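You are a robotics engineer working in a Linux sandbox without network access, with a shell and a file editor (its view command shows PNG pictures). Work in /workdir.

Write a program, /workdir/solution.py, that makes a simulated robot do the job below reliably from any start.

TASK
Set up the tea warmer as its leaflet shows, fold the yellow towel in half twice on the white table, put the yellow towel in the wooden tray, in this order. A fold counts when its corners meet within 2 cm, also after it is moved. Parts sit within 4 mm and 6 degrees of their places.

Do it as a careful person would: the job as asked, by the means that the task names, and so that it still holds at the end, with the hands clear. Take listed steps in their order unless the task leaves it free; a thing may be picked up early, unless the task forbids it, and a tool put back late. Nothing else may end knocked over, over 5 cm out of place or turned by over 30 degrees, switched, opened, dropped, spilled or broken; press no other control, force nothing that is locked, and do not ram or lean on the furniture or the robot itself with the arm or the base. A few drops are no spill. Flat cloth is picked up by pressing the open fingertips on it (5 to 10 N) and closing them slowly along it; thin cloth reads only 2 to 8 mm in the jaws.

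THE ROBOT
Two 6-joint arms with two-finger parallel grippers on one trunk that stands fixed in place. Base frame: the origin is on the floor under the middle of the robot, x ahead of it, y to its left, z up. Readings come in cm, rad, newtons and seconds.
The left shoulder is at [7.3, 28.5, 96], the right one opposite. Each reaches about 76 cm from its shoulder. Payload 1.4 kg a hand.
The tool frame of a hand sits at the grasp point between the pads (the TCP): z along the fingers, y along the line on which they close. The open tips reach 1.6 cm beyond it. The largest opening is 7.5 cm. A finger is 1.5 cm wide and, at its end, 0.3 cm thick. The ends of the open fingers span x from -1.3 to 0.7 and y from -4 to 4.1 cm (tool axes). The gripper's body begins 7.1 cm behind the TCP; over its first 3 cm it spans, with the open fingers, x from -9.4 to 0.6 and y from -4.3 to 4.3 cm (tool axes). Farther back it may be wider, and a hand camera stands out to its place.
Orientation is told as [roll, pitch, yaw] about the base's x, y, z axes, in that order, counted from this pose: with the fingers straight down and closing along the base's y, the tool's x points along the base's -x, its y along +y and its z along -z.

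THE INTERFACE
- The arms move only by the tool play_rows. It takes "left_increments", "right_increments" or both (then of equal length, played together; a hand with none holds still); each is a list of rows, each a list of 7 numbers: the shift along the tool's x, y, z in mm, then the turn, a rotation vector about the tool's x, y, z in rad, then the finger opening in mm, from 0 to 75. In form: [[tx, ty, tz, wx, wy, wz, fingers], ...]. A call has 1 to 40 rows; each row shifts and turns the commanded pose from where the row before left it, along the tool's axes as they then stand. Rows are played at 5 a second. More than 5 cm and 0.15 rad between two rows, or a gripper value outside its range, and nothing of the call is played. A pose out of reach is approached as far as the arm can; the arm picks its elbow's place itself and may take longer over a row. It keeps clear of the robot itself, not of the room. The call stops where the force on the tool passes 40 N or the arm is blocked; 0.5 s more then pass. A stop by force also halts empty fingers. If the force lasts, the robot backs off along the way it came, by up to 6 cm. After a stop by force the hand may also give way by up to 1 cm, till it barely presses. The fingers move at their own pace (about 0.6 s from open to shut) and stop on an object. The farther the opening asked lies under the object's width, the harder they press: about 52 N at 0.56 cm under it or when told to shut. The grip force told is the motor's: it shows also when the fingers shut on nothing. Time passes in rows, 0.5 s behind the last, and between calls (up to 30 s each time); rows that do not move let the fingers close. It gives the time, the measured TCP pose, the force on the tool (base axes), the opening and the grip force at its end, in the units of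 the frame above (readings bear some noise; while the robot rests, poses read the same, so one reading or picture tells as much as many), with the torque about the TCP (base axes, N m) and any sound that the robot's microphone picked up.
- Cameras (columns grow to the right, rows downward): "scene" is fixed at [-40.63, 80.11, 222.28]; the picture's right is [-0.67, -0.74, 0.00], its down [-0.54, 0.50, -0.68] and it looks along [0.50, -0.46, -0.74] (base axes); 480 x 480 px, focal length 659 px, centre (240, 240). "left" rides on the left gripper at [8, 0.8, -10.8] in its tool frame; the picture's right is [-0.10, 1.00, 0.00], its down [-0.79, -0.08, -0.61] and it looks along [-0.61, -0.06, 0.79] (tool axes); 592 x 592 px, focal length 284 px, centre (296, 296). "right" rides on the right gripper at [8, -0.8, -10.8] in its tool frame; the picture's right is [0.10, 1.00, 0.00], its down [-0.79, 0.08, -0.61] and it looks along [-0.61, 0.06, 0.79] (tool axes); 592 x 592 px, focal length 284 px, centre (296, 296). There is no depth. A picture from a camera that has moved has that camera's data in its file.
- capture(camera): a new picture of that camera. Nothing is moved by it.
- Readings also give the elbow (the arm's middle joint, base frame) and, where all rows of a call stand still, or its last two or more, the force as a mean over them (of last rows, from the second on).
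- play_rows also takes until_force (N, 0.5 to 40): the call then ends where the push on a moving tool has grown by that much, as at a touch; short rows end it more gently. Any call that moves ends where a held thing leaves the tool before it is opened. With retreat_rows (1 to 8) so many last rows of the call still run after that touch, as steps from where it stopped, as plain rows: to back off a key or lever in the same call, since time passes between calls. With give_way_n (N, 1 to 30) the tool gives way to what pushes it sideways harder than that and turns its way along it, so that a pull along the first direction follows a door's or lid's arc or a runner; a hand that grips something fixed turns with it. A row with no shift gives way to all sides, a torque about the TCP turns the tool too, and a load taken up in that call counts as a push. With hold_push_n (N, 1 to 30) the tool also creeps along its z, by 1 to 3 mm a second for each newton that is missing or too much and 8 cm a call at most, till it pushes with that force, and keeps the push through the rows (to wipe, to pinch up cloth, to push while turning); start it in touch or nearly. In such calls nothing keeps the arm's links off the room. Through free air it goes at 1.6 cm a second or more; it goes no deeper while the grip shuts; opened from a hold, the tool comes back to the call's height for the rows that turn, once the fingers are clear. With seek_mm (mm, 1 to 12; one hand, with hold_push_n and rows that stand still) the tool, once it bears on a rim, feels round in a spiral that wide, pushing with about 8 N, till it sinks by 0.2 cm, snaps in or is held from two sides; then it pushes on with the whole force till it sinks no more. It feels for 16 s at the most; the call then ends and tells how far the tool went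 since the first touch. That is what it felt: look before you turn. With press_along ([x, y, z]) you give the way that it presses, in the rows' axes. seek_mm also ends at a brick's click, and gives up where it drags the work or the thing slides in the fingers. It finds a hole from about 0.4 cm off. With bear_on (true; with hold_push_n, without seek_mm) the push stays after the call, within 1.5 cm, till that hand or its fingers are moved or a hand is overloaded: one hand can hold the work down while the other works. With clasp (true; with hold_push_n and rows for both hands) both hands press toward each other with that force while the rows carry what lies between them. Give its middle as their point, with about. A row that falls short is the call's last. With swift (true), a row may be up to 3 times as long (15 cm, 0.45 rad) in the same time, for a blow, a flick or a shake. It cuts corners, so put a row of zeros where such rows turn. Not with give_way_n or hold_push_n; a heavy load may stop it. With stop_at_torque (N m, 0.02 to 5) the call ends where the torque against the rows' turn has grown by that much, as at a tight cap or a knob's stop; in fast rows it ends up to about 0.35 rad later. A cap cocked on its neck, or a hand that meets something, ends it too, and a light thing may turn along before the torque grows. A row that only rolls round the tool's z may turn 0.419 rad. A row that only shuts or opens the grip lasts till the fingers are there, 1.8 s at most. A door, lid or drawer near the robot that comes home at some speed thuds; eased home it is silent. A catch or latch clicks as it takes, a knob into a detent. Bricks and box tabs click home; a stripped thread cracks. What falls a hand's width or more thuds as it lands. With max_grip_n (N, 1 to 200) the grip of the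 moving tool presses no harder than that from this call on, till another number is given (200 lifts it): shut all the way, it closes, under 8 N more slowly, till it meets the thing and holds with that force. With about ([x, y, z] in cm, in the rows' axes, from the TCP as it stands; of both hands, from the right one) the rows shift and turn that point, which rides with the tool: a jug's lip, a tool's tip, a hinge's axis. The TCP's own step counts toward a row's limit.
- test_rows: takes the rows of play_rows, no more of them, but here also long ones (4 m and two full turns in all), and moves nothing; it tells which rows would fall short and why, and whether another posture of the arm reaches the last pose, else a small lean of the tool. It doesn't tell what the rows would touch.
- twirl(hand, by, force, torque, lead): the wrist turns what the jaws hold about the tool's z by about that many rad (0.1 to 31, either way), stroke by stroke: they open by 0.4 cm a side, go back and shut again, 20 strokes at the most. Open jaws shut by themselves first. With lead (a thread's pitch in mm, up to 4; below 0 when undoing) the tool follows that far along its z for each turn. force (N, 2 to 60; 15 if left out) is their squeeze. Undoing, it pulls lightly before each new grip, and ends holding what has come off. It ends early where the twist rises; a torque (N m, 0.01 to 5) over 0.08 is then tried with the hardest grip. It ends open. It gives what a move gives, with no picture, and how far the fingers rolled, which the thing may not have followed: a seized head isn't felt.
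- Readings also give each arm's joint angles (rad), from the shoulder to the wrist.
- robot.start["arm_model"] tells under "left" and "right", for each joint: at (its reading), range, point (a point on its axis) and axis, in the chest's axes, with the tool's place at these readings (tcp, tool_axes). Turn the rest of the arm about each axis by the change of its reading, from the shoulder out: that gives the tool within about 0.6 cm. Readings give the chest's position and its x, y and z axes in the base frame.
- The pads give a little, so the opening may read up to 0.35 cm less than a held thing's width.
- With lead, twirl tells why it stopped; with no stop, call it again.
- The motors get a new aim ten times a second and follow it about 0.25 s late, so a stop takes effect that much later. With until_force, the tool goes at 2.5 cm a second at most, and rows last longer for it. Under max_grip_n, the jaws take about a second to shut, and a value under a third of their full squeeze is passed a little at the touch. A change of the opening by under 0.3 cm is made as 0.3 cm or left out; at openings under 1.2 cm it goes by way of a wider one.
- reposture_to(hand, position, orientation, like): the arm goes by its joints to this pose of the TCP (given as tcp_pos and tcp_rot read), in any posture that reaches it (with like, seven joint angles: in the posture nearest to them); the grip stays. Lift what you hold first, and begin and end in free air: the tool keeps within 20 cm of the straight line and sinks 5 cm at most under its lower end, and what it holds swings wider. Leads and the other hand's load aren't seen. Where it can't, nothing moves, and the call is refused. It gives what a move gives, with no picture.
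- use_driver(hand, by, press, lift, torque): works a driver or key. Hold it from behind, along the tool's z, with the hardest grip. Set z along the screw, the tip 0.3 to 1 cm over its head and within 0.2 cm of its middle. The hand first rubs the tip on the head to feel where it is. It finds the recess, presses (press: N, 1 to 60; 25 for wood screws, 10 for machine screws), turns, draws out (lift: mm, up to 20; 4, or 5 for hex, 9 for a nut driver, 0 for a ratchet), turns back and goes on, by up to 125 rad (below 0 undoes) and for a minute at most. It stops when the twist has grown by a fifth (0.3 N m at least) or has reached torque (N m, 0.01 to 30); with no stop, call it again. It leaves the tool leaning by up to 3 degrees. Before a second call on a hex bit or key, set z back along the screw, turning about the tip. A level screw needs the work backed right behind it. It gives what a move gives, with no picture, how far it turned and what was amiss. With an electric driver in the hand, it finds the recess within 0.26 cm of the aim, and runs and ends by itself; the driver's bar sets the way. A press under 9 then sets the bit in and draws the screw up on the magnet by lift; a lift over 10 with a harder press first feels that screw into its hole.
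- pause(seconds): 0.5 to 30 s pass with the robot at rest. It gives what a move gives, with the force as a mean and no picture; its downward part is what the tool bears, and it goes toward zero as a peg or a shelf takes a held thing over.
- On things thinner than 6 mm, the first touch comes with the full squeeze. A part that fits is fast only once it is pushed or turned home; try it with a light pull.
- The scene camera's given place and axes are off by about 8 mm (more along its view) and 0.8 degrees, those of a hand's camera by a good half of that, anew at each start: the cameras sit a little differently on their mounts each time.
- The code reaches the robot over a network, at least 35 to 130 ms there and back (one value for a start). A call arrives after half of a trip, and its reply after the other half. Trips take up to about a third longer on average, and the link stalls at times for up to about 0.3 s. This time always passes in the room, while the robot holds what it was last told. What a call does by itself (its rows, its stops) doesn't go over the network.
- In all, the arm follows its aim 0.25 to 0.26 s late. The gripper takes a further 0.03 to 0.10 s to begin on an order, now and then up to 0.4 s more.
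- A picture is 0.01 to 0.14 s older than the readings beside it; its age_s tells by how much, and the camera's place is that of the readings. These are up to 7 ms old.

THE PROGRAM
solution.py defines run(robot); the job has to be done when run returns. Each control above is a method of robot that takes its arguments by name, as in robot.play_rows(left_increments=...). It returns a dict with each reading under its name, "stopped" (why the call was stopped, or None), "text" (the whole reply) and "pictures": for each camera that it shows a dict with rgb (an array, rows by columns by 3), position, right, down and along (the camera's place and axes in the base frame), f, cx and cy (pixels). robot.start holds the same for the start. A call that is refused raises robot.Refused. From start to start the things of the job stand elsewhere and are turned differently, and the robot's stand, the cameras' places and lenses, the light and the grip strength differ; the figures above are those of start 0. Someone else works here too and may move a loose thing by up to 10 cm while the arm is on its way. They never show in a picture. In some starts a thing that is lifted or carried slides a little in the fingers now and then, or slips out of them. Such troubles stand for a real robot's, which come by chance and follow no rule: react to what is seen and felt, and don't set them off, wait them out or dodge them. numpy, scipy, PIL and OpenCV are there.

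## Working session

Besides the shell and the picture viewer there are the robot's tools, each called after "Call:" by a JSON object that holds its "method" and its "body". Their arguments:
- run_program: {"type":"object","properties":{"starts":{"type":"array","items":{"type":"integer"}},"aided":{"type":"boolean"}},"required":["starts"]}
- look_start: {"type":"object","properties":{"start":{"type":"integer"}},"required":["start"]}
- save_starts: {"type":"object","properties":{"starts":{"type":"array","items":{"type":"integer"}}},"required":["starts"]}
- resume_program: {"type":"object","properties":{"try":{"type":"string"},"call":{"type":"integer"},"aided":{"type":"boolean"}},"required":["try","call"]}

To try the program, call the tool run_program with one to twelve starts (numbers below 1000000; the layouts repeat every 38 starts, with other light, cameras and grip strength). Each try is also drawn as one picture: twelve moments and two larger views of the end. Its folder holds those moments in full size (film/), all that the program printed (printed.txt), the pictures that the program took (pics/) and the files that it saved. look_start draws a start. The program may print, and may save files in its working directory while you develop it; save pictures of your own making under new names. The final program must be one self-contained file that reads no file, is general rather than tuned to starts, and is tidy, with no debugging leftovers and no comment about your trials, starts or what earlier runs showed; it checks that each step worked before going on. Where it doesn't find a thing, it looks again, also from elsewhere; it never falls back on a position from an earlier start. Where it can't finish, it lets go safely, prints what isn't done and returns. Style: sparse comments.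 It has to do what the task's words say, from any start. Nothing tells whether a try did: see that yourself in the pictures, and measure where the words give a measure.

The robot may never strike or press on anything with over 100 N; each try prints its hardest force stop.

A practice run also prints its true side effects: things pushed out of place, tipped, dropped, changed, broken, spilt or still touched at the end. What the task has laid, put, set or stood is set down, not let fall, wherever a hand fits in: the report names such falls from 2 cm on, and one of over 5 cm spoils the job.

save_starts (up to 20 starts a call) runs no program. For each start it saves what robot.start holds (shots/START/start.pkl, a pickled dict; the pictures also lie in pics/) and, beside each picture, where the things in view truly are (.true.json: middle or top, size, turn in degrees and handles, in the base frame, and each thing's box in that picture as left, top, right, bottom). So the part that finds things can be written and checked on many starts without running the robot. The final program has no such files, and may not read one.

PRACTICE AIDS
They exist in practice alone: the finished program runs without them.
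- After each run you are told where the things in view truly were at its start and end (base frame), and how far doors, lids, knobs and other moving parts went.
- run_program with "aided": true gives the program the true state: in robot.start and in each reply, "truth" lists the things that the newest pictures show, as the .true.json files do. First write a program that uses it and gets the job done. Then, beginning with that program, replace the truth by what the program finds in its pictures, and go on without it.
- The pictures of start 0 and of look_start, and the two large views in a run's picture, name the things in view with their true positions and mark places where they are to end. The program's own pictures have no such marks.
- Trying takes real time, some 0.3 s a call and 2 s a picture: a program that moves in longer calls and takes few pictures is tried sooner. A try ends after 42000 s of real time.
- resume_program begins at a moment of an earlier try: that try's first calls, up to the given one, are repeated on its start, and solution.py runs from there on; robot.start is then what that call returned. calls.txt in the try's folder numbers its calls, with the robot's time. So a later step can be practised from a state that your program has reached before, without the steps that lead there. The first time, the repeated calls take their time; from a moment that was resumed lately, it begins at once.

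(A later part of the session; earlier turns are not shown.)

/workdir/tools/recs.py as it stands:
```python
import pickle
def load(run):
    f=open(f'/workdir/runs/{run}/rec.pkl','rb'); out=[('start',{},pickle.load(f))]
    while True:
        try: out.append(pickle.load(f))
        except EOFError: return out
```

```bash
cd /workdir && cat dev/lab.py dev/x13.py dev/x11.py dev/rec.py; cat tools/*.sh tools/pm.py tools/tc.py; ls runs | tail -12; ls runs/041_start2 runs/041_start2/film
```

```text
STARTS={0: [20.0, -52.1, 98.9, 27.4, -0.1, 96.8], 1: [30.7, -24.6, 103.2, 27.0, 4.5, 100.8], 2: [22.2, -50.5, 96.8, 26.5, 6.3, 96.8], 3: [29.6, -15.5, 99.3, 30.4, 13.8, 101.1], 4: [34.8, -18.7, 96.8, 30.6, 13.2, 96.8], 5: [21.8, -50.9, 96.7, 27.1, 3.4, 96.8], 6: [32.2, -36.0, 96.8, 27.1, -0.9, 96.8], 7: [20.0, -52.4, 96.8, 27.3, 1.1, 96.8], 8: [31.8, -30.9, 96.8, 26.8, 5.2, 96.8], 9: [31.4, -30.0, 96.8, 27.1, 3.3, 96.8], 10: [18.1, -53.7, 102.2, 27.3, 0.8, 96.9], 11: [24.9, -47.7, 96.7, 31.4, 11.3, 96.8], 12: [32.5, -28.5, 99.1, 27.3, 2.0, 96.9], 13: [24.2, -48.4, 96.7, 30.9, 12.2, 96.8], 14: [18.8, -53.0, 96.8, 27.3, 0.9, 96.8], 15: [23.8, -49.2, 96.6, 31.4, 11.3, 96.8], 16: [18.2, -53.0, 96.8, 27.2, 2.6, 96.8], 17: [31.0, -24.4, 101.9, 27.0, 4.1, 96.8], 18: [18.8, -52.8, 96.7, 27.4, 1.2, 96.8], 19: [31.9, -28.8, 96.8, 27.2, 2.3, 96.8], 20: [31.2, -24.1, 96.8, 26.7, 5.0, 96.7], 21: [31.6, -39.7, 96.8, 26.9, -4.2, 96.8], 22: [33.1, -21.7, 96.8, 26.6, 5.9, 96.8], 23: [17.1, -53.5, 96.8, 27.2, -1.3, 96.9], 24: [33.7, -28.6, 96.8, 26.8, 5.2, 96.9], 25: [32.8, -21.9, 99.7, 26.5, 6.3, 100.6], 26: [18.6, -52.8, 96.8, 27.2, 2.5, 96.9], 27: [24.4, -48.7, 96.7, 31.6, 11.2, 96.8], 28: [30.5, -25.0, 102.6, 26.7, 5.9, 100.8], 29: [32.5, -30.9, 96.8, 27.3, 1.9, 99.1], 30: [30.8, -24.7, 96.8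, 27.2, 2.8, 96.8], 31: [31.1, -24.2, 96.8, 32.1, 8.9, 96.8], 32: [34.5, -31.0, 96.8, 27.0, 4.5, 96.8], 33: [23.4, -49.0, 96.8, 31.9, 9.7, 96.8], 34: [26.0, -46.8, 101.0, 30.6, 13.7, 99.5], 35: [21.2, -51.0, 96.8, 27.2, 1.9, 96.9], 36: [31.9, -23.2, 103.0, 27.0, 4.2, 96.8], 37: [30.3, -25.2, 102.1, 26.6, 6.5, 96.8]}
def which(robot):
    p = np.r_[robot.start['right_tcp_pos'], robot.start['left_tcp_pos']]
    return min(STARTS, key=lambda s: norm(p - STARTS[s]))
def debug_picture(t, arm): t.worker.robot.capture(camera=arm.side)
def debug_plan(t, p):
    im = np.clip(p.image * 200, 0, 255).astype(np.uint8) * p.seen[..., None]
    im[p.cloth & ~morph(p.cloth, cv2.MORPH_ERODE, .15)] = (255, 0, 0)
    cv2.imwrite(f'plan_{t.worker.robot.n:03d}.jpg', im[::-1, ::-1, ::-1])
def truth_of(t):
    r = t.worker.robot; T = r.truth['yellow towel']; return np.array(T['own_corners']), T
def debug_corners(t, tag):
    C, T = truth_of(t); log('TOWEL', tag, 'mine', t.corners.ravel().round(1), 'true', C.ravel().round(1), 'top', T['top_z'], 'open', T.get('lies_open'))
def result(t, tag):
    C, T = truth_of(t); d = lambda a, b: (C[a] - C[b]).round(1)
    log('RESULT', tag, '#', t.worker.robot.n, '0-3', d(0, 3), '1-2', d(1, 2), *(('0-1', d(0, 1), '3-2', d(3, 2), 'max', norm(C[:, None] - C, axis=2).max().round(1)) if tag != 'fold1' else ()), 'top', T['top_z'], 'open', T.get('lies_open'))
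def quick_start(robot):
    """Calibrates the right arm on the loose parts and pretends that the stack stands."""
    w = Worker(robot); w.picture(w.left); w.park(w.left); tea = TeaWarmer(w)
    for x, y, z, yaw, lean in SEARCH_POSES[:3] + [(42, -14, 98, 25, 20), (34, -8, 96, -15, 5)]:
        w.travel(w.right, aim((x, y, z), yaw, lean)); tea.look()
    w.park(w.right); pretend(w); return w
def pretend(w):
    real = w.world.clearance; th = w.things
    def clearance(*a, **k):
        keep = th['teapot'].pose, th['lid'].pose; c = th['warmer'].pose[:3, 3]
        th['teapot'].pose, th['lid'].pose = upright(c + 5.38 * UP, -135), pose(c + 13.6 * UP)
        r = real(*a, **k); th['teapot'].pose, th['lid'].pose = keep; return r
    w.world.clearance = clearance
def debug_hang(t, arms, stopped):
    m = np.mean([tip_of(a) for a in arms], axis=0)
    log('   hang', t.worker.robot.n, (m - [0, 0, 74]).round(1), [a.width for a in arms], stopped or '', (truth_of(t)[0] - on_table(m)).ravel().round(1))
VAR = {}
def run(robot):
    robot = Rec(robot)
    try:
        if 'STATE' in globals():
            w = load_state(robot, STATE); pretend(w); t = Towel(w); t.corners = w.corners; v = V
        else:
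            v = VAR.get(which(robot), ({}, {})); w = quick_start(robot); t = Towel(w); t.find(); w.corners = t.corners; save_state(w)
        log('RESULT variant', v)
        if v[0] is not None:
            t.first_fold(**v[0]); t.survey(.4); result(t, 'fold1'); w.corners = t.corners; save_state(w, 'state1.pkl')
        if v[1] is not None:
            t.second_fold(**v[1]); t.survey(.8); result(t, 'fold2'); w.corners = t.corners; save_state(w, 'state2.pkl')
    except Exception:
        log(traceback.format_exc()); print(traceback.format_exc()[-100:])
def fold2(t, hold=7.4, h=9, tilt=0, tilt0=0, pull=None, sink=0, held=False, pinch=TWO_LAYERS, land=1.0, sweep=4, opening=3, lean=5, lead=0, who='left', end='left', dyaw=0):
    w, C = t.worker, t.corners; arm = getattr(w, who)
    a, b, c, d = (3, 0, 2, 1) if end == 'left' else (2, 1, 3, 0)
    start, goal = C[a] + unit(C[b] - C[a]) * hold, C[c] + unit(C[d] - C[c]) * hold
    forward = unit(goal - start); yaw = wrap(bearing_of(forward) + 90, 180) + dyaw
    global SINK, HELD; SINK, HELD = sink, held; options = []
    for p in np.arange(0, 17, 2.):
        for l in range(0, 31, 5):
            path = [tip_pose(on_table(goal - forward * (p + k), z), yaw, l) for k, z in ((pinch.flap + 5, 6), (pinch.flap, 1), (0, 2), (0, 6))]
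            trouble = (arm.room(path) < 0.04).sum() + (w.world.clearance(path, 3.0) < 1.2).sum()
            options.append((20 * trouble + p / 2 + abs(l - 5) / 2.5, p, l))
    _, pull, lean = min(options); log('RESULT plan2', np.round(min(options), 1))
    if t.pinch(arm, start, -forward, pinch, yaw, lean) is None: raise Failed('pinch')
    result(t, 'pinched'); SINK, HELD = 0, False
    start = tip_of(arm)[:2]; axis = np.cross(UP, np.r_[forward, 0])
    def hand(p, z, tilt, lead=0):
        T = tip_pose(on_table(p, z), yaw + lead, lean) @ pose(FINGERTIP)
        return nudged(T, np.r_[0, 0, 0, axis * np.radians(tilt)]) @ pose(-FINGERTIP)
    def go(path, speed=1.5):
        w.follow({arm: arm.within_reach([hand(*p) for p in path], FINGERTIP)}, speed); debug_picture(t, arm)
    go([(start, 2, -10), (start - forward * min(pull, 2), 5, 0), (start - forward * pull, 5, 0)]); result(t, 'lifted')
    start = start - forward * pull; C -= forward * pull
    go([(start + forward * 3, (h + 4.5) / 2, tilt0 / 2, lead), (start + forward * 10, h, tilt0, lead)])
    go([(start + forward * 17, h, tilt0, lead / 2)])
    plan = t.see(arm, 0.4)
    for i in (c, d):
        seen = plan.corner(C, i, 6.0); log('   far corner', C[i], seen)
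        C[i] = C[i] if seen is None else seen
    debug_corners(t, 'mid2')
    goal = C[c] + unit(C[d] - C[c]) * hold - forward * pinch.flap
    go([(goal - forward * 5, min(h, 6), tilt), (goal, land, tilt)], 1.0)
    w.move(arm, arm.within_reach([hand(goal, land, tilt)], FINGERTIP)[0], 0.5)
    log('RESULT landed', (tip_of(arm) - on_table(goal)).round(1), arm.width, 'tilt', np.degrees(np.arcsin(-arm.pose[:2, 2] @ forward)).round())
    t.let_go([arm], forward, sweep, opening); debug_picture(t, arm)
    C[[a, b]] = (C[[a, b]] + C[[c, d]]) / 2

def press(t, force=10):
    w, C, arm = t.worker, t.corners, t.left
    p = C[2] + unit(C[1] - C[2]) * 1.2 + unit(C[3] - C[2]) * 1.6; arm.opening = 1.0
    at = t.hand(arm, [on_table(p, 0.8)], 0, 5)[0]
    w.travel(arm, raised(at, 4)); w.move(arm, raised(at, 1.0), 1.0)
    w.jaws(arm, *[1.0] * 12, hold_push_n=force, press_along=(-arm.pose[2, :3]).tolist()); debug_picture(t, arm)
    result(t, 'pressing'); w.lift(arm, 4); debug_picture(t, arm); result(t, 'pressed')
def to_tray(t, pinch=FOUR_LAYERS, h=5):
    w, C, arm = t.worker, t.corners, t.left
    out = unit(C[0] + C[3] - C[1] - C[2]); yaw = bearing_of(out) - 90
    if t.pinch(arm, (C[0] + C[3]) / 2, out, pinch, yaw, 5) is None: raise Failed('pinch')
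    result(t, 'held')
    start = tip_of(arm)[:2]; length = (start - (C[1] + C[2]) / 2) @ out
    T = t.tray.pose; tyaw = wrap(yaw_of(T), 180); way = heading(tyaw + 90)[:2]; along = heading(tyaw)[:2]
    end = T[:2, 3] + way * (length - 9.9 + 2.5) - along * 2
    log('RESULT tray', start.round(1), end.round(1), round(length, 1))
    w.follow({arm: t.hand(arm, [on_table(start + out, 2), on_table(start + out * 4, h), on_table(end - way * 14, h), on_table(end - way * 2, h)], tyaw, 5)}, 1.5)
    t.see(arm, .8); result(t, 'over')
    w.follow({arm: t.hand(arm, [on_table(end, 3), on_table(end + way * .3, 1.7)], tyaw, 5)}, 0.7)
    debug_picture(t, arm); t.let_go([arm], way, 1.5, 3); debug_picture(t, arm)
    t.corners = C + end - start
VAR = {1: dict(sink=.25), 9: dict(held=True), 2: dict(sink=.25, tilt0=20), 18: dict(held=True, tilt0=20)}
def run(robot):
    robot = Rec(robot)
    try:
        if 'STATE' in globals():
            w = load_state(robot, STATE); pretend(w); t = Towel(w); t.corners = w.corners; v = V
        else:
            w = quick_start(robot); t = Towel(w); t.find(); t.survey(); w.corners = t.corners; save_state(w)
            t.first_fold(); t.survey(.4); result(t, 'fold1'); w.corners = t.corners; save_state(w, 'state1.pkl'); v = VAR.get(which(robot), {})
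        log('RESULT variant', v)
        fold2(t, **v); result(t, 'fold2'); t.survey(.8); w.corners = t.corners; save_state(w, 'state2.pkl')
        to_tray(t); w.travel(t.left, w.overview(t.left, np.insert(t.corners, 2, TABLE, axis=1))); t.see(t.left, 1.2); result(t, 'end')
    except Exception:
        log(traceback.format_exc()); print(traceback.format_exc()[-100:])


# ======== development wrapper ========
import pickle, time, traceback
np.set_printoptions(precision=2, suppress=True, linewidth=220)
_LOG = open('dev.txt', 'w', buffering=1)
def log(*a): print(*a, file=_LOG)
def _strip(r):
    r = dict(r)
    if 'pictures' in r: r['pictures'] = {c: {k: v for k, v in p.items() if k != 'rgb'} for c, p in r['pictures'].items()}
    return r
class Rec:
    def __init__(s, robot):
        s.r = robot; s.start = robot.start; s.Refused = robot.Refused; s.n = 0; s.truth = {}
        s.f = open('rec.pkl', 'wb'); pickle.dump(robot.start, s.f); s.note(robot.start)
    def note(s, r):
        s.seen = [t['name'] for t in r.get('truth') or []]
        for t in r.get('truth') or []: s.truth[t['name']] = t
    def __getattr__(s, name):
        def call(**k):
            t = time.time(); s.n += 1
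            r = getattr(s.r, name)(**k); s.note(r)
            pickle.dump((name, k, _strip(r)), s.f); s.f.flush()
            if name == 'play_rows':
                o = {a: b for a, b in k.items() if 'incre' not in a and a != 'press_along'}
                for h in ('left', 'right'):
                    if h + '_increments' in k:
                        log(f'  #{s.n} t{r["clock"]:.0f} {h[0]} n{len(k[h+"_increments"])}', np.array(r[h + '_tcp_pos']), np.degrees(r[h + '_tcp_rot']).round(0), 'F', r[h + '_force'], 'w', r[h + '_width'], r[h + '_finger_force'], o or '', (r['stopped'] or (r['text'].split('arm can: ')[1] if 'arm can: ' in r['text'] else ''))[:75], r.get('sound') or '', f'{time.time()-t:.1f}s')
            else: log(f'  #{s.n}', name, k, f'{time.time()-t:.1f}s')
            return r
        return call
_NAMES={'green tea warmer':'warmer','tealight':'tealight','cross grate':'grate','green teapot':'teapot','ginger piece':'ginger','steel infuser':'infuser','blooming tea ball':'ball','green teapot lid':'lid'}
def _overlay(view):
    im = view.rgb[:400].copy()
    for th, E in view.edges_before.items():
        if th.pose is None: continue
        T = th.place; u, n, a = image_normals(view, apply(T, E[:, :3]), E[:, 3:6] @ T[:3, :3].T)
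        e, b = edge_offsets(view.image, u, n, E[:, 6:], np.full(len(E), 3.)); ok = (b > .04) & (abs(e) < .6 + 1.5 * np.hypot(.35, .025 * norm(a, axis=1)))
        for q, k in zip(u, ok): cv2.circle(im, (int(q[0]), int(q[1])), 1, (0, 0, 255) if k else (255, 0, 0), -1)
    return im
def debug_look(worker, arm, view):
    log('     met', ' '.join(f'{t.name[:5]}:{m:.2f}/{len(view.edges.get(t, []))}' for t, m in view.met.items()), 'lost' if view.lost else '', [t.name for t in view.lost] or '')
    cv2.imwrite(f'ov_{worker.robot.n:03d}.jpg', _overlay(view)[..., ::-1], [1, 88])
def log_truth(robot, worker):
    T = {_NAMES[n]: t for n, t in robot.truth.items() if n in _NAMES}
    if 'warmer' in T:
        w = np.array(T['warmer']['centre']); out = []
        for n, z in dict(tealight=-1.1, grate=2.3, teapot=7.3, ginger=4.2, infuser=8.9, ball=7.6, lid=13.0).items():
            if n in T:
                d = np.array(T[n]['centre']) - w - [0, 0, z] - (.18 * heading(T[n]['yaw']) if n == 'teapot' else 0)
                if norm(d[:2]) < 5: out.append(f"{n[:5]}:{d[0]:.1f},{d[1]:.1f},{d[2]:.1f}" + (f" y{wrap(T[n]['yaw'] - T['warmer']['yaw'], 90):.0f}" if n in ('grate', 'teapot') else '') + (f" t{T[n]['tilt']}" if T[n]['tilt'] else ''))
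        log('TRUTH', ' | '.join(out))
def save_state(worker, name='state.pkl'):
    keys = ('errors', 'mount', 'white', 'opening', 'held')
    pickle.dump(dict(n=worker.robot.n, start={k: v for k, v in worker.robot.start.items() if k != 'pictures'}, cov=worker.world.cov, corners=getattr(worker, 'corners', None), arms=[{k: getattr(a, k) for k in keys} for a in worker.arms], things={n: t.pose for n, t in worker.things.items()}), open(name, 'wb'))
    log('STATE', name, 'call', worker.robot.n)
def load_state(robot, path):
    import base64, zlib; S = pickle.loads(zlib.decompress(base64.b64decode(path))); now = robot.start; robot.start = S['start']
    worker = Worker(robot); worker.world.cov = S['cov']; worker.corners = S.get('corners')
    for a, d in zip(worker.arms, S['arms']):
        a.__dict__.update(d)
        if a.side + '_tcp_pos' in now: a.read(now)
    for n, T in S['things'].items(): worker.things[n].pose = T
    robot.start = dict(S['start'], **now); robot.n = S['n']
    return worker
#!/bin/sh
cd /workdir; x=$1; shift; cat src/*.py dev/rec.py dev/lab.py dev/$x.py > solution.py; for l in "$@"; do echo "$l" >> solution.py; done; python -m pyflakes solution.py 2>/dev/null; python -m py_compile solution.py
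#!/bin/sh
# cap.sh run pattern [n]: number of the picture taken before the n-th line that matches
awk -v p="$2" -v n=${3:-1} '/ capture /{c=substr($1,2)} $0~p{if(++k==n){print c; exit}}' /workdir/runs/$1/dev.txt
#!/bin/sh
# rb.sh xN run/state.pkl [lines]
cd /workdir; x=$1; st=$2; shift; shift; tools/build.sh $x "$@"; python tools/emb.py $st >> solution.py
#!/bin/sh
# summary of the newest run (or of the run number given)
cd /workdir/runs; n=${1:-$(ls | tail -1 | cut -d_ -f1)}
for d in ${n}_*; do echo "## $d calls $(grep -c '^  #' $d/dev.txt) pics $(grep -c 'capture' $d/dev.txt)"; grep -E "^STATE|^== |SLIPPED|LOST|Error|Failed|^TRUTH|^RESULT|^!" $d/dev.txt | awk '/^== /{st=$3;next} /^TRUTH/{t=$0;next} {print st": "substr($0,1,170)} END{print t}'; done
"""pm.py cols w crop(x0,y0,x1,y1|full) run:call,call ... -> view/m.png (pictures by call number)"""
import sys,glob,cv2,numpy as np,pickle
sys.path.insert(0,'/workdir/tools')
from recs import load
cols,w=int(sys.argv[1]),int(sys.argv[2]); crop=None if sys.argv[3]=='full' else list(map(int,sys.argv[3].split(',')))
ims=[]; cv2.imwrite('/workdir/view/m.png',np.zeros((8,8,3),np.uint8))
for a in sys.argv[4:]:
    run,sel=a.split(':'); run=glob.glob(f'/workdir/runs/{run}*')[0] if '_' not in run else '/workdir/runs/'+run
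    L=[l.split() for l in open(run+'/dev.txt') if l.startswith('  #') and ' capture ' in l]
    files=sorted(glob.glob(run+'/pics/*.png'))[-len(L):]; by={int(l[0][1:]):f for l,f in zip(L,files)}; ks=sorted(by)
    for s in sel.split(','):
        if s[0]=='p': fs=[(s,glob.glob(f'{run}/plan_{int(s[1:]):03d}.jpg')[0])]
        elif '-' in s[1:]: lo,hi=s.rstrip('lrs').split('-'); fs=[(k,by[k]) for k in ks if int(lo)<=k<=int(hi) and (s[-1].isdigit() or by[k].split('_')[-1][0]==s[-1])]
        else: k=ks[int(s)] if s[0]=='-' else min(ks,key=lambda k:abs(k-int(s)+.1)); fs=[(k,by[k])]
        for k,f in fs:
            im=cv2.imread(f); h=w if not crop else w*(crop[3]-crop[1])//(crop[2]-crop[0])
            if crop and s[0]!='p' and 'scene' not in f: im=im[crop[1]:crop[3],crop[0]:crop[2]]
            if 'scene' in f: im=im[100:480,0:380]
            sc=min(w/im.shape[1],h/im.shape[0]); im=cv2.resize(im,None,fx=sc,fy=sc,interpolation=cv2.INTER_AREA if sc<1 else cv2.INTER_CUBIC)
            o=np.zeros((h,w,3),np.uint8); o[:im.shape[0],:im.shape[1]]=im[:h,:w]
            cv2.putText(o,f'{run.split("/")[-1].replace("_start","/")} #{k}{f.split("_")[-1][0] if s[0]!="p" else ""}',(3,13),0,.45,(0,0,255),1,16); ims.append(o)
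ims+=[ims[0]*0]*(-len(ims)%cols)
cv2.imwrite('/workdir/view/m.png',np.vstack([np.hstack(ims[i:i+cols]) for i in range(0,len(ims),cols)]))
"""tc.py run lo hi: true towel corners at each picture, with the fingertips"""
import sys; sys.path.insert(0,'/workdir/tools')
import numpy as np
from recs import load
from scipy.spatial.transform import Rotation as Rot
np.set_printoptions(precision=1, suppress=True, linewidth=220)
run=sys.argv[1]; R=load(run); lo,hi=int(sys.argv[2]),int(sys.argv[3])
first=[int(l.split()[0][1:]) for l in open(f'/workdir/runs/{run}/dev.txt') if l.startswith('  #')][0]
tips={}; last=None
for i,(n,k,r) in enumerate(R):
    i+=first-1
    for h in ('left','right'):
        if h+'_tcp_pos' in r: tips[h]=np.array(r[h+'_tcp_pos'])+Rot.from_euler('xyz',r[h+'_tcp_rot']).apply(np.diag([-1,1,-1])@[.65,0,1.57])
    t=[t for t in r.get('truth') or [] if 'towel' in t['name']]
    if t and n=='capture' and lo<=i<=hi:
        s=' '.join(str(np.array(c)) for c in t[0]['own_corners'])
        if s!=last: print(i,'L',tips['left'],'R',tips['right'],'|',s,t[0]['top_z'])
        last=s
038_start34
039_start12
039_start18
039_start2
039_start34
040_start12
040_start18
040_start2
041_start12
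041_start18
041_start2
041_start34
runs/041_start2:
calls.txt
dev.txt
film
film.png
ov_004.jpg
ov_006.jpg
ov_008.jpg
ov_010.jpg
ov_012.jpg
ov_015.jpg
ov_017.jpg
ov_019.jpg
ov_021.jpg
ov_023.jpg
ov_025.jpg
ov_027.jpg
ov_042.jpg
ov_044.jpg
ov_050.jpg
ov_064.jpg
ov_065.jpg
ov_078.jpg
ov_080.jpg
ov_093.jpg
ov_102.jpg
pics
plan_019.jpg
plan_021.jpg
plan_023.jpg
plan_025.jpg
plan_027.jpg
plan_042.jpg
plan_044.jpg
plan_050.jpg
plan_064.jpg
plan_065.jpg
plan_078.jpg
plan_080.jpg
plan_093.jpg
plan_102.jpg
printed.txt
rec.pkl
solution.py
state.pkl
state1.pkl
state2.pkl

runs/041_start2/film:
00_0s.png
01_12s.png
02_31s.png
03_44s.png
04_58s.png
05_69s.png
06_88s.png
07_101s.png
08_113s.png
09_135s.png
10_167s.png
11_186s.png
```

```bash
cd /workdir && for s in 2 12 34; do echo "## $s"; awk '/STATE state1/{f=1} f' runs/041_start$s/dev.txt | grep -v "^     met" | cut -c1-230; done; python tools/pm.py 4 400 0,0,592,420 041_start2:80-102 
```

```text
## 2
STATE state1.pkl call 78
  #79 t143 l n7 [49.81  1.73 92.33] [ -3. -16.  -0.] F [-0.6, -0.7, 0.5] w 7.48 0.0    1.0s
   travel left [50.08  0.79 91.69] -1 height 91.7 miss [-0.23  0.26 -0.76]
  #80 capture {'camera': 'left'} 0.5s
     wide warmer 0.14 1.0
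   open corners [ 51.8 -17.2  52.5  19.2] [ 51.08 -17.29] [52.05 19.49] [ 51.3  20.4  51.3 -15.5  51.4 -16.5  51.2  19.4]
  #81 t145 l n7 [44.13  2.83 78.09] [ 0.  4. -2.] F [1.0, -1.2, 0.3] w 7.48 0.0    1.1s
  #82 t146 l n2 [44.34  2.55 76.99] [-1.  4. -2.] F [1.3, -1.5, 1.0] w 7.48 0.0    0.5s
  #83 t147 l n1 [44.38  2.18 77.09] [-1.  4. -2.] F [2.4, -1.4, 0.1] w 7.48 0.1    0.4s
  #84 t150 l n10 [44.35  2.2  75.96] [-1.  3. -2.] F [2.3, -0.5, 7.0] w 7.48 0.1 {'hold_push_n': 9}   7.5s
   press left 84 [-0.  -0.1 -0.2] slope [-0.1] 7.0
  #85 capture {'camera': 'left'} 0.9s
  #86 t155 l n18 [44.34  2.12 75.96] [-1.  3. -2.] F [-0.2, 0.7, 5.6] w 2.32 0.8 {'max_grip_n': 200}   18.4s
  #87 t155 l n1 [44.34  2.13 75.98] [-1.  3. -2.] F [0.5, -0.7, 4.8] w 2.32 0.4    3.5s
  #88 t156 l n1 [44.35  2.14 76.01] [-1.  3. -2.] F [1.4, -0.2, 3.4] w 2.32 1.0    3.1s
  #89 t157 l n1 [44.33  2.14 76.01] [-1.  3. -2.] F [0.7, 0.4, 3.0] w 2.32 0.4    3.1s
  #90 t158 l n1 [44.3   2.16 76.01] [-1.  3. -2.] F [-3.4, 3.5, 1.3] w 2.32 0.4    3.5s
  #91 t159 l n1 [44.29  2.16 76.17] [-1.  3. -2.] F [1.5, -1.2, -0.3] w 2.3 0.0    3.1s
  #92 t166 l n9 [44.19  2.15 76.11] [-1.  3. -2.] F [0.6, 0.2, 0.8] w 0.62 38.6 {'max_grip_n': 200}   25.5s
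  #93 capture {'camera': 'left'} 0.8s
RESULT fed l 0.62 [ 3.1  -1.    0.98  3.66  1.    0.99] d -0.56 z 0.2
RESULT   true [ 0.2  0.2  0.2  0.1 -3.2  2.9  3.4 -3.5]
  #94 t171 l n16 [43.82 -5.31 94.39] [-15. -13.  -1.] F [-2.8, 2.8, -1.7] w 0.35 21.4    12.5s
  #95 capture {'camera': 'left'} 0.8s
   hang 95 [44.  -7.  18.9] [0.35]  [ 8.4  3.4  4.5  9.1  3.9  5.8 10.6  2.9  7.1  8.4  3.7  6.2]
  #96 t178 l n34 [44.98 13.93 77.15] [-38.   1.  -2.] F [-0.7, 0.5, 0.9] w 0.32 21.7    27.9s
  #97 capture {'camera': 'left'} 0.8s
   hang 97 [45.  12.5  1.4] [0.32]  [  5.5 -13.5   0.1   7.  -12.8   0.1   8.2 -12.1   0.1   5.8 -11.    0.1]
  #98 t180 l n5 [44.91 13.99 76.94] [-38.   1.  -2.] F [0.2, -0.2, 1.3] w 3.02 0.1 {'max_grip_n': 200}   4.3s
  #99 t183 l n8 [44.64 17.32 81.31] [-38.   2.  -2.] F [-0.5, 0.0, -1.7] w 3.02 0.1    4.2s
  #100 capture {'camera': 'left'} 0.5s
   hang 100 [44.6 16.   5.6] [3.02]  [  5.9 -17.    0.1   7.4 -16.3   0.1   8.5 -15.6   0.1   6.2 -14.5   0.1]
  #101 t186 l n12 [45.05  6.56 84.71] [-1. -7. -0.] F [-0.5, -0.1, 0.1] w 0.0 42.4    1.3s
   travel left [45.58  5.6  84.16] 0 height 84.2 miss [-0.19  0.09 -0.64]
  #102 capture {'camera': 'left'} 0.4s
TOWEL survey mine [38.4 17.1 38.7 -3.  52.5 -1.4 53.6 17.5] true [50.5 -1.  74.1 52.  -0.3 74.1 53.1  0.4 74.1 50.8  1.5 74.1] top 76.9 open 0.28
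RESULT fold2 # 102 0-3 [-0.3 -2.5  0. ] 1-2 [-1.1 -0.7  0. ] 0-1 [-1.5 -0.7  0. ] 3-2 [-2.3  1.1  0. ] max 3.0 top 76.9 open 0.28
STATE state2.pkl call 102
## 12
STATE state1.pkl call 71
  #72 t137 l n7 [39.31  1.5  91.99] [-3.  1. -3.] F [0.3, 0.4, 0.4] w 4.83 0.0    1.1s
   travel left [39.1   2.05 91.57] -1 height 91.6 miss [-0.11  0.02 -0.27]
  #73 capture {'camera': 'left'} 0.6s
   open corners [ 40.4 -16.   41.2  20.6] [ 40.49 -16.  ] [41.4  20.87] [ 41.   20.8  40.7 -15.2  40.4 -16.3  41.3  19.7]
  #74 t140 l n6 [34.19  1.89 78.37] [-3.  1. -4.] F [-0.7, 0.7, 1.3] w 4.83 0.0    1.0s
  #75 t141 l n3 [34.11  2.05 76.72] [-3.  1. -3.] F [0.3, -0.7, 0.4] w 4.83 0.2    0.6s
  #76 t142 l n1 [34.13  2.12 76.68] [-3.  1. -3.] F [-0.3, 0.6, -0.1] w 4.83 0.0    0.4s
  #77 t142 l n1 [34.38  1.99 76.95] [-3.  1. -3.] F [0.0, 0.1, 0.1] w 4.83 0.1    0.4s
  #78 t145 l n10 [34.36  1.92 75.85] [-3.  1. -3.] F [-2.1, 1.3, 6.5] w 4.81 0.1 {'hold_push_n': 9}   6.7s
   press left 78 [ 0.1 -0.1 -0.1] slope [-0.1] 6.5
  #79 capture {'camera': 'left'} 1.0s
  #80 t149 l n10 [34.45  1.77 75.85] [-3.  1. -4.] F [-0.9, 1.2, 6.2] w 2.34 0.8 {'max_grip_n': 200}   17.9s
  #81 t150 l n1 [34.45  1.77 75.9 ] [-3.  1. -4.] F [0.6, -0.3, 6.2] w 2.34 0.5    3.8s
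  #82 t151 l n1 [34.44  1.76 75.95] [-3.  1. -4.] F [0.4, -0.2, 3.9] w 2.32 0.5    3.5s
  #83 t152 l n1 [34.4   1.73 75.98] [-3.  1. -4.] F [-0.4, -0.3, 3.7] w 2.32 0.1    3.2s
  #84 t153 l n1 [34.4   1.75 76.03] [-3.  1. -4.] F [0.9, -0.9, 1.3] w 2.32 0.0    2.9s
  #85 t154 l n1 [34.28  1.84 76.12] [-3.  2. -4.] F [0.4, -0.9, -0.3] w 2.32 0.1    2.2s
  #86 capture {'camera': 'left'} 0.9s
RESULT fed l 2.32 [ 1.01 -0.5   0.98  1.19  0.5   0.98] d -0.18 z 0.4
RESULT   true [ 0.1  0.3  0.3  0.1 -1.4  1.1  1.  -1.4]
  #87 t162 l n7 [34.17  2.02 76.11] [-3.  1. -3.] F [0.5, -0.8, -0.2] w 6.52 0.1 {'max_grip_n': 200}   20.1s
  #88 t162 l n1 [34.3   2.05 78.14] [-3.  1. -4.] F [1.7, -1.8, -0.6] w 6.52 0.1    0.9s
  #89 t164 l n3 [34.51  1.97 77.3 ] [-3.  1. -3.] F [-2.2, 1.2, 1.1] w 6.52 0.1    0.6s
  #90 t165 l n1 [34.2   2.03 76.83] [-3.  1. -4.] F [-0.1, -0.2, 0.3] w 6.52 0.0    0.5s
  #91 t167 l n10 [34.2   1.95 75.85] [-3.  1. -4.] F [-1.5, 3.1, 7.9] w 6.52 0.0 {'hold_push_n': 9}   6.4s
   press left 91 [-0.1 -0.1 -0.1] slope [0.1] 7.9
  #92 capture {'camera': 'left'} 0.9s
  #93 t177 l n15 [34.26  1.76 75.87] [-3.  1. -3.] F [-0.4, 1.0, 7.4] w 2.34 1.4 {'max_grip_n': 200}   30.9s
  #94 t178 l n1 [34.26  1.75 75.95] [-3.  1. -3.] F [1.7, -0.7, 4.6] w 2.34 1.1    3.4s
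  #95 t179 l n1 [34.25  1.74 75.97] [-3.  1. -3.] F [0.2, 0.0, 3.6] w 2.32 0.5    3.1s
  #96 t180 l n1 [34.26  1.74 76.  ] [-3.  1. -3.] F [1.0, 0.2, 0.9] w 2.32 0.7    3.4s
  #97 t180 l n1 [34.18  1.78 76.04] [-3.  1. -3.] F [0.4, 0.0, 0.1] w 2.32 0.2    3.5s
  #98 t181 l n1 [34.04  1.92 76.12] [-3.  2. -3.] F [-0.6, 0.3, -1.0] w 2.32 0.0    2.9s
  #99 t184 l n9 [34.05  1.94 76.2 ] [-3.  1. -3.] F [0.1, -0.3, 0.6] w 0.84 39.1 {'max_grip_n': 200}   7.4s
  #100 capture {'camera': 'left'} 0.7s
RESULT fed l 0.84 [ 3.21 -2.5   0.98  3.29  3.5   0.97] d -0.08 z 0.5
RESULT   true [ 0.2  0.4  0.5  0.3 -2.2  2.1  2.5 -2.3]
  #101 t189 l n15 [34.13 -5.06 94.29] [-6. -2. -3.] F [2.1, -2.1, 1.0] w 0.84 39.1    9.6s
  #102 capture {'camera': 'left'} 0.9s
   hang 102 [33.7 -4.7 18.5] [0.84]  [ 0.9 12.9  0.1  5.6 -3.8  0.1  9.2 -0.8  4.   8.4  1.9  5. ]
  #103 t196 l n32 [34.72 14.22 77.2 ] [-38.  -2.  -3.] F [-0.4, -0.5, 0.3] w 0.82 39.0    17.6s
  #104 capture {'camera': 'left'} 0.8s
   hang 104 [33.7 13.9  1.3] [0.82]  [  0.6  -5.2   0.1   5.7 -21.3   0.1   9.7 -14.3   0.1   9.1 -11.5   0.1]
  #105 t198 l n5 [34.73 14.2  77.15] [-38.  -2.  -3.] F [0.6, -0.1, 0.9] w 3.02 0.0 {'max_grip_n': 200}   3.9s
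  #106 t200 l n8 [34.59 17.73 81.62] [-38.  -1.  -3.] F [0.6, -0.3, -0.4] w 3.02 0.0    3.7s
  #107 capture {'camera': 'left'} 0.7s
   hang 107 [33.6 17.5  5.8] [3.02]  [  0.7  -8.8   0.1   5.8 -24.8   0.1   9.8 -17.8   0.1   9.3 -15.1   0.1]
  #108 t204 l n12 [31.82  6.71 84.11] [ -3. -10.  -2.] F [-0.5, 0.5, 0.1] w 0.0 43.5    1.4s
   travel left [31.75  7.12 83.69] 0 height 83.7 miss [-0.15 -0.13 -0.42]
  #109 capture {'camera': 'left'} 0.5s
  #110 t206 l n5 [33.33  3.76 83.83] [-2. -9. -2.] F [-1.2, 0.9, -0.5] w 0.0 43.4    0.9s
   travel left [33.68  4.24 83.69] 0 height 84.0 miss [ 0.11 -0.05 -0.05]
  #111 capture {'camera': 'left'} 0.6s
  #112 t208 l n7 [35.3   3.41 84.75] [-2. -8. 13.] F [-0.9, 0.5, 0.4] w 0.0 43.8    1.0s
   travel left [35.55  4.13 84.63] 15 height 84.6 miss [ 0.    0.21 -0.  ]
  #113 capture {'camera': 'left'} 0.5s
TOWEL rough mine [27.6 17.  30.4 -9.2 43.5 -7.8 40.8 18.4] true [34.3  8.7 74.1 39.4 -7.3 74.1 43.4 -0.3 74.1 42.9  2.4 74.1] top 79.2 open 0.27
RESULT fold2 # 113 0-3 [-8.6  6.3  0. ] 1-2 [-4. -7.  0.] 0-1 [-5.1 16.   0. ] 3-2 [-0.5  2.7  0. ] max 16.8 top 79.2 open 0.27
STATE state2.pkl call 113
## 34
STATE state1.pkl call 73
  #74 t133 l n6 [52.9  11.7  91.96] [ -1. -15.  -2.] F [0.2, 0.3, -0.2] w 7.5 0.1    1.0s
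   travel left [52.84 12.37 91.68] -4 height 91.7 miss [-0.12 -0.02 -0.12]
  #75 capture {'camera': 'left'} 0.4s
   open corners [53.7 -6.  56.2 31. ] [53.72 -6.01] [55.91 31.27] [55.1 31.1 53.3 -5.1 53.3 -6.4 55.6 29.7]
  #76 t135 l n6 [48.02 12.59 78.15] [ 2. -1. -3.] F [-2.8, 2.4, 0.5] w 7.5 0.0    1.0s
  #77 t136 l n3 [48.17 12.51 76.56] [ 2. -1. -3.] F [-0.5, 0.3, -0.1] w 7.5 0.1    0.6s
  #78 t139 l n10 [48.36 12.44 75.68] [ 2. -1. -3.] F [-0.3, 1.1, 11.3] w 7.5 0.0 {'hold_push_n': 14}   6.8s
   press left 78 [ 0.1 -0.  -0.1] slope [0.] 11.3
  #79 capture {'camera': 'left'} 0.7s
  #80 t143 l n18 [48.53 12.36 75.69] [ 2. -1. -3.] F [-0.4, 0.2, 11.0] w 2.31 2.9 {'max_grip_n': 200}   16.8s
  #81 t144 l n2 [48.53 12.37 75.82] [ 2. -1. -3.] F [1.0, -0.1, 5.7] w 2.29 1.3    4.3s
  #82 t145 l n1 [48.52 12.38 75.84] [ 2. -1. -3.] F [1.2, -0.1, 3.9] w 2.27 1.2    3.0s
  #83 t145 l n1 [48.51 12.36 75.86] [ 2. -1. -3.] F [1.3, 0.0, 2.4] w 2.27 0.9    2.8s
  #84 t146 l n1 [48.5  12.34 75.9 ] [ 2. -1. -3.] F [3.4, -0.4, 1.7] w 2.27 0.8    2.9s
  #85 t150 l n9 [48.42 12.38 75.94] [ 2. -1. -3.] F [-0.4, 0.8, 0.0] w 0.31 50.3 {'max_grip_n': 200}   12.0s
  #86 capture {'camera': 'left'} 0.6s
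RESULT fed l 0.31 [ 3.33 -1.5   0.98  2.43 -0.5   0.97] d 0.9 z 0.4
RESULT   true [ 0.5  0.7  0.7  0.3 -3.2  2.4  2.7 -3.5]
  #87 t154 l n16 [47.31  4.63 94.41] [ -5. -13.  -2.] F [4.2, -2.1, 0.4] w 0.31 49.2    13.4s
  #88 capture {'camera': 'left'} 0.7s
   hang 88 [47.1  5.  18.8] [0.31]  [ 9.6  2.6  5.3  6.8  0.3  2.8  8.5 -4.5  4.   9.4  2.8  6.7]
  #89 t162 l n34 [49.05 24.7  76.96] [-33.   0.  -3.] F [1.2, 1.1, 0.5] w 0.31 50.1    23.9s
  #90 capture {'camera': 'left'} 0.6s
   hang 90 [48.3 24.4  1.8] [0.31]  [  7.2 -12.6   0.1   3.9 -15.2   0.1   6.2 -15.    0.1   6.7  -9.6   0.1]
  #91 t168 l n5 [49.04 24.74 76.75] [-33.   0.  -3.] F [-0.8, -0.7, 0.0] w 2.99 0.1 {'max_grip_n': 200}   15.0s
  #92 t170 l n8 [49.06 28.15 81.12] [-33.   1.  -3.] F [-1.1, 0.1, -0.9] w 2.99 0.2    4.2s
  #93 capture {'camera': 'left'} 0.6s
   hang 93 [48.3 27.9  6. ] [2.99]  [  7.1 -16.    0.1   3.9 -18.6   0.1   6.1 -18.5   0.1   6.7 -13.1   0.1]
  #94 t173 l n12 [48.53 17.27 84.13] [  2. -11.  -0.] F [-0.6, -0.4, -0.3] w 0.0 39.2    1.5s
   travel left [48.47 17.65 84.16] 0 height 84.2 miss [ 0.01 -0.2  -0.04]
  #95 capture {'camera': 'left'} 0.4s
TOWEL survey mine [41.7 29.5 40.   9.5 54.8 10.1 58.  29.6] true [55.4 11.9 74.1 52.2  9.3 74.1 54.4  9.4 74.1 55.  14.8 74.1] top 77.9 open 0.29
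RESULT fold2 # 95 0-3 [ 0.4 -2.9  0. ] 1-2 [-2.2 -0.1  0. ] 0-1 [3.2 2.6 0. ] 3-2 [0.6 5.4 0. ] max 6.2 top 77.9 open 0.29
STATE state2.pkl call 95
```

View /workdir/view/m.png

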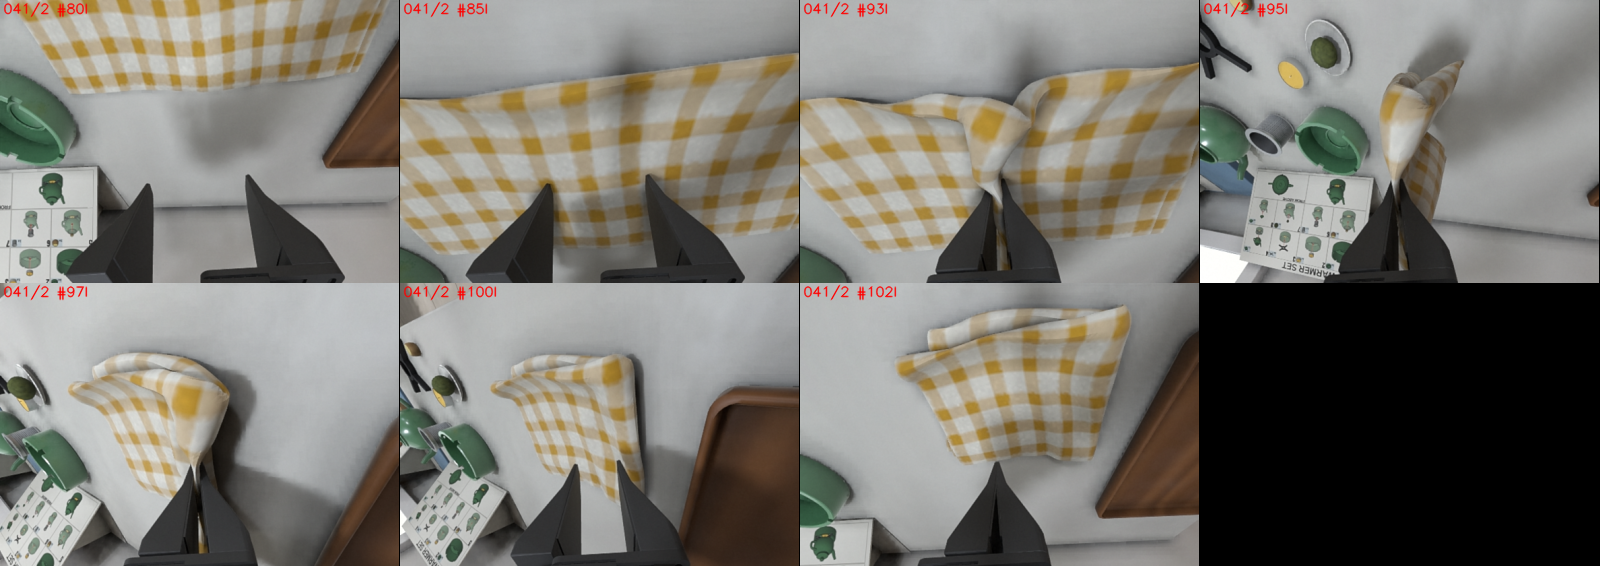

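```bash
cd /workdir && grep -H "RESULT fold2\|RESULT end" runs/*/dev.txt | sed 's/runs\///; s/\/dev.txt:RESULT//' | cut -c1-150; sed -n '/^Pinch/,/^def tip_pose/p;/def pinch/,/def first_fold/p' dev/g_towel_030.txt; python -c "import mujoco" ; pip list 2>/dev/null | head -40
```

```text
021_start2 fold2 # 94 0-3 [ -6.  -10.9   2.4] 1-2 [ 0.  -0.2  0.4] 0-1 [-4.6  2.4  4.1] 3-2 [ 1.4 13.1  2.1] max 13.5 top 78.6 open 0.28
024_start2 fold2 # 115 0-3 [-4.1 -5.2  0.6] 1-2 [-17.7  -2.1   0. ] 0-1 [5.4 6.4 0.8] 3-2 [-8.2  9.5  0.2] max 17.8 top 79.9 open 0.33
026_start12 fold2 # 86 0-3 [-1.3 -4.4 -3.2] 1-2 [-7.6  1.7  0.3] 0-1 [ 5.2 -4.6  0.5] 3-2 [-1.1  1.5  4. ] max 7.8 top 78.1 open 0.25
026_start2 fold2 # 82 0-3 [-1.3 -4.5 -3.5] 1-2 [-4.9  1.   0.6] 0-1 [ 2.1 -4.1  0. ] 3-2 [-1.5  1.4  4.1] max 5.8 top 78.2 open 0.27
027_start12 fold2 # 83 0-3 [ 3.  -1.9  0.4] 1-2 [0.6 0.9 1.7] 0-1 [-0.3 -0.1 -0.3] 3-2 [-2.7  2.7  1. ] max 3.9 top 77.9 open 0.27
027_start2 fold2 # 82 0-3 [ 3.2 -4.3 -0.5] 1-2 [2.6 1.4 0.1] 0-1 [-0.5 -1.2  0.8] 3-2 [-1.1  4.5  1.4] max 5.4 top 79.0 open 0.28
028_start13 fold2 # 85 0-3 [ 0.5 -0.5  0. ] 1-2 [-1.   0.6  0.5] 0-1 [1.1 0.8 0.8] 3-2 [-0.4  1.9  1.3] max 2.3 top 77.3 open 0.28
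028_start15 fold2 # 85 0-3 [ 1.  -1.  -0.1] 1-2 [-1.6  0.7  0.9] 0-1 [0.5 1.4 0.6] 3-2 [-2.1  3.1  1.6] max 4.1 top 78.0 open 0.28
028_start31 fold2 # 86 0-3 [ 0.2 -0.3 -0.2] 1-2 [-1.8  0.3  0.5] 0-1 [1.1 0.8 1. ] 3-2 [-0.9  1.4  1.7] max 2.4 top 76.6 open 0.28
029_start22 fold2 # 86 0-3 [  9.  -10.7   1.7] 1-2 [0.2 0.4 0.9] 0-1 [-0.1 -0.6  1.2] 3-2 [-8.9 10.5  0.4] max 14.1 top 76.5 open 0.27
029_start22 end # 110 0-3 [  6.4 -11.3   3.7] 1-2 [ 0.   0.3 -0.1] 0-1 [-0.6  0.2  1.3] 3-2 [-7.  11.8 -2.5] max 13.9 top 78.7 open 0.25
029_start25 fold2 # 85 0-3 [ 1.  -1.9 -0.1] 1-2 [-0.3  0.6  0.4] 0-1 [-0.8 -0.6  0.7] 3-2 [-2.1  1.9  1.2] max 3.1 top 76.9 open 0.28
029_start25 end # 110 0-3 [ 0.5 -1.5  1.4] 1-2 [-0.2  0.5 -0.5] 0-1 [-0.7  0.6  0.2] 3-2 [-1.4  2.6 -1.7] max 3.4 top 77.8 open 0.26
029_start33 fold2 # 85 0-3 [ -4.3 -15.8   0.2] 1-2 [-1.1  0.5  1.7] 0-1 [-3.4  1.9 -1.5] 3-2 [-0.2 18.2  0. ] max 18.2 top 77.8 open 0.34
029_start33 end # 109 0-3 [ -5.3 -17.3   0.3] 1-2 [-0.6  1.  -0.4] 0-1 [-0.8  0.4 -1.2] 3-2 [ 3.9 18.7 -1.9] max 19.2 top 79.8 open 0.3
030_start1 fold2 # 83 0-3 [-0.3 -3.7 -2.3] 1-2 [-0.5  1.2  1.5] 0-1 [-3.2 -2.  -1.4] 3-2 [-3.4  2.9  2.4] max 5.1 top 78.9 open 0.28
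030_start1 end # 103 0-3 [-0.4 -4.3 -1.5] 1-2 [-0.1  1.7  1. ] 0-1 [-2.4 -1.3 -0.6] 3-2 [-2.1  4.7  1.9] max 5.5 top 77.9 open 0.28
030_start18 fold2 # 84 0-3 [ -3.5 -15.2  -1.6] 1-2 [0.4 1.  0.2] 0-1 [-6.1  3.1  0. ] 3-2 [-2.2 19.3  1.8] max 19.5 top 77.6 open 0.29
030_start18 end # 105 0-3 [ -2.4 -14.3  -3.5] 1-2 [1.  2.  0.1] 0-1 [-6.4  2.9  0.1] 3-2 [-3.  19.2  3.7] max 19.8 top 78.3 open 0.27
030_start2 fold2 # 85 0-3 [-0.1 -3.1 -1. ] 1-2 [-0.5  1.3  1.8] 0-1 [-2.1 -0.9 -1. ] 3-2 [-2.5  3.5  1.8] max 4.7 top 77.6 open 0.27
030_start9 fold2 # 83 0-3 [ -2.  -19.4  -1.9] 1-2 [-0.2  3.1  1.7] 0-1 [-5.5  1.9 -1.4] 3-2 [-3.7 24.4  2.2] max 24.8 top 78.9 open 0.32
032_start3 fold2 # 99 0-3 [-0.6  1.6  0. ] 1-2 [-3.3  1.5  1.8] 0-1 [ 1.3  0.2 -1.8] 3-2 [-1.4  0.1  0. ] max 4.0 top 77.3 open 0.29
033_start2 fold2 # 91 0-3 [-5.6 -3.2  0.1] 1-2 [ 0.5 -0.1 -1.9] 0-1 [-2.6  2.8  0.1] 3-2 [ 3.5  5.9 -1.9] max 7.1 top 77.2 open 0.28
034_start14 fold2 # 107 0-3 [ 3.3 -3.5  0.4] 1-2 [ 0.5 -0.1  0.2] 0-1 [-5.2 -3.7  1.6] 3-2 [-8.  -0.3  1.4] max 8.6 top 78.7 open 0.17
035_start14 fold2 # 94 0-3 [ 0.1 -1.1  0. ] 1-2 [-1.5  3.3  0.7] 0-1 [ 2.8  1.8 -0.7] 3-2 [1.2 6.2 0. ] max 6.3 top 77.6 open 0.26
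035_start2 fold2 # 93 0-3 [-1.7  0.7  0. ] 1-2 [-0.1  2.5  1.7] 0-1 [ 0.2  3.9 -1.7] 3-2 [1.8 5.7 0. ] max 6.4 top 78.2 open 0.27
035_start3 fold2 # 117 0-3 [-3.3  2.2  0. ] 1-2 [0.2 2.8 0.4] 0-1 [-4.8  2.6 -0.4] 3-2 [-1.3  3.2  0. ] max 7.1 top 77.6 open 0.27
038_start12 fold2 # 84 0-3 [ 1.5 -4.4 -0.1] 1-2 [-0.5  0.1 -0.1] 0-1 [ 0.6 -0.2 -0.2] 3-2 [-1.4  4.3 -0.2] max 4.6 top 77.0 open 0.25
038_start2 fold2 # 85 0-3 [ 0.9 -3.8  0. ] 1-2 [-1.  -0.4  0. ] 0-1 [-1.  -0.7  0. ] 3-2 [-2.9  2.7  0. ] max 4.0 top 77.0 open 0.26
041_start12 fold2 # 113 0-3 [-8.6  6.3  0. ] 1-2 [-4. -7.  0.] 0-1 [-5.1 16.   0. ] 3-2 [-0.5  2.7  0. ] max 16.8 top 79.2 open 0.27
041_start18 fold2 # 117 0-3 [-0.7  1.9 -0.1] 1-2 [-12.8  -0.6   2. ] 0-1 [ 8.6  9.  -2. ] 3-2 [-3.5  6.5  0.1] max 13.0 top 80.3 open 0.2
041_start2 fold2 # 102 0-3 [-0.3 -2.5  0. ] 1-2 [-1.1 -0.7  0. ] 0-1 [-1.5 -0.7  0. ] 3-2 [-2.3  1.1  0. ] max 3.0 top 76.9 open 0.28
041_start34 fold2 # 95 0-3 [ 0.4 -2.9  0. ] 1-2 [-2.2 -0.1  0. ] 0-1 [3.2 2.6 0. ] 3-2 [0.6 5.4 0. ] max 6.2 top 77.9 open 0.29
Pinch = namedtuple('Pinch', 'opening inset step roll width flap')
ONE_LAYER = Pinch(3.6, 2.9, 0.13, 0, 0.1, 5.5)
TWO_LAYERS = Pinch(3.8, 3.1, 0.3, 17, 0.1, 3.8)
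FOUR_LAYERS = Pinch(5.2, 4.5, 0.65, 10, 0.2, 3.0)
PRESS = 7
SINK, HELD = 0.0, False


def tip_pose(tip, *angles):
    def pinch(self, arm, edge, outward, pinch, yaw, lean, side=None, inset=0.0):
        """Takes hold of an edge near the given place, or that far from the corner to one side.

        The cloth only rises if both fingertips bear. After a miss it has moved with the lower one."""
        slope = 1.0 - np.degrees(pinch.step / pinch.opening)
        for attempt in range(4):
            arm.opening = pinch.opening
            self.worker.travel(arm, self.hand(arm, [on_table(edge - outward * 2, 6)], yaw, lean)[0])
            plan = self.see(arm, 0.15 + pinch.step / 2)
            if side is not None:
                edge = edge + side * ((plan.edge(edge + side * inset - outward * 3, side) or 0))
            beyond = plan.edge(edge, outward)
            log('   edge', edge, beyond)
            if beyond is None:
                return None
            edge = edge + outward * beyond
            slope += (-1.5 if beyond > 0.7 else 0.9) * (attempt > 0)
            roll = slope * np.sign(aim(0, yaw)[:2, 1] @ outward)
            at = tip_pose(on_table(edge - outward * (pinch.inset - pinch.opening / 2), pinch.step / 2), yaw, lean, roll)
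            if self.close_on(arm, at, outward, pinch):
                return edge
            self.worker.jaws(arm, pinch.opening / 2, pinch.opening)
            self.worker.lift(arm, 2.5)
        return None

    def let_go(self, arms, forward, sweep=2.5, opening=2.0):
        """Opens the fingers and brushes the pinched edge forward as they leave."""
        for arm in arms:
            arm.opening = opening
        self.worker.play({arm: [[0] * 6 + [10 * opening * s] for s in (0.4, 0.7, 1, 1)] for arm in arms})
        for arm in arms:
            debug_picture(self, arm)
        steps = np.c_[np.outer((sweep - 1, sweep, sweep), forward), (0.2, 1.2, 5.0)]
        self.worker.follow({arm: arm.within_reach([shifted(arm.pose, step) for step in steps], FINGERTIP) for arm in arms}, 1.0)

    def first_fold(self):
```

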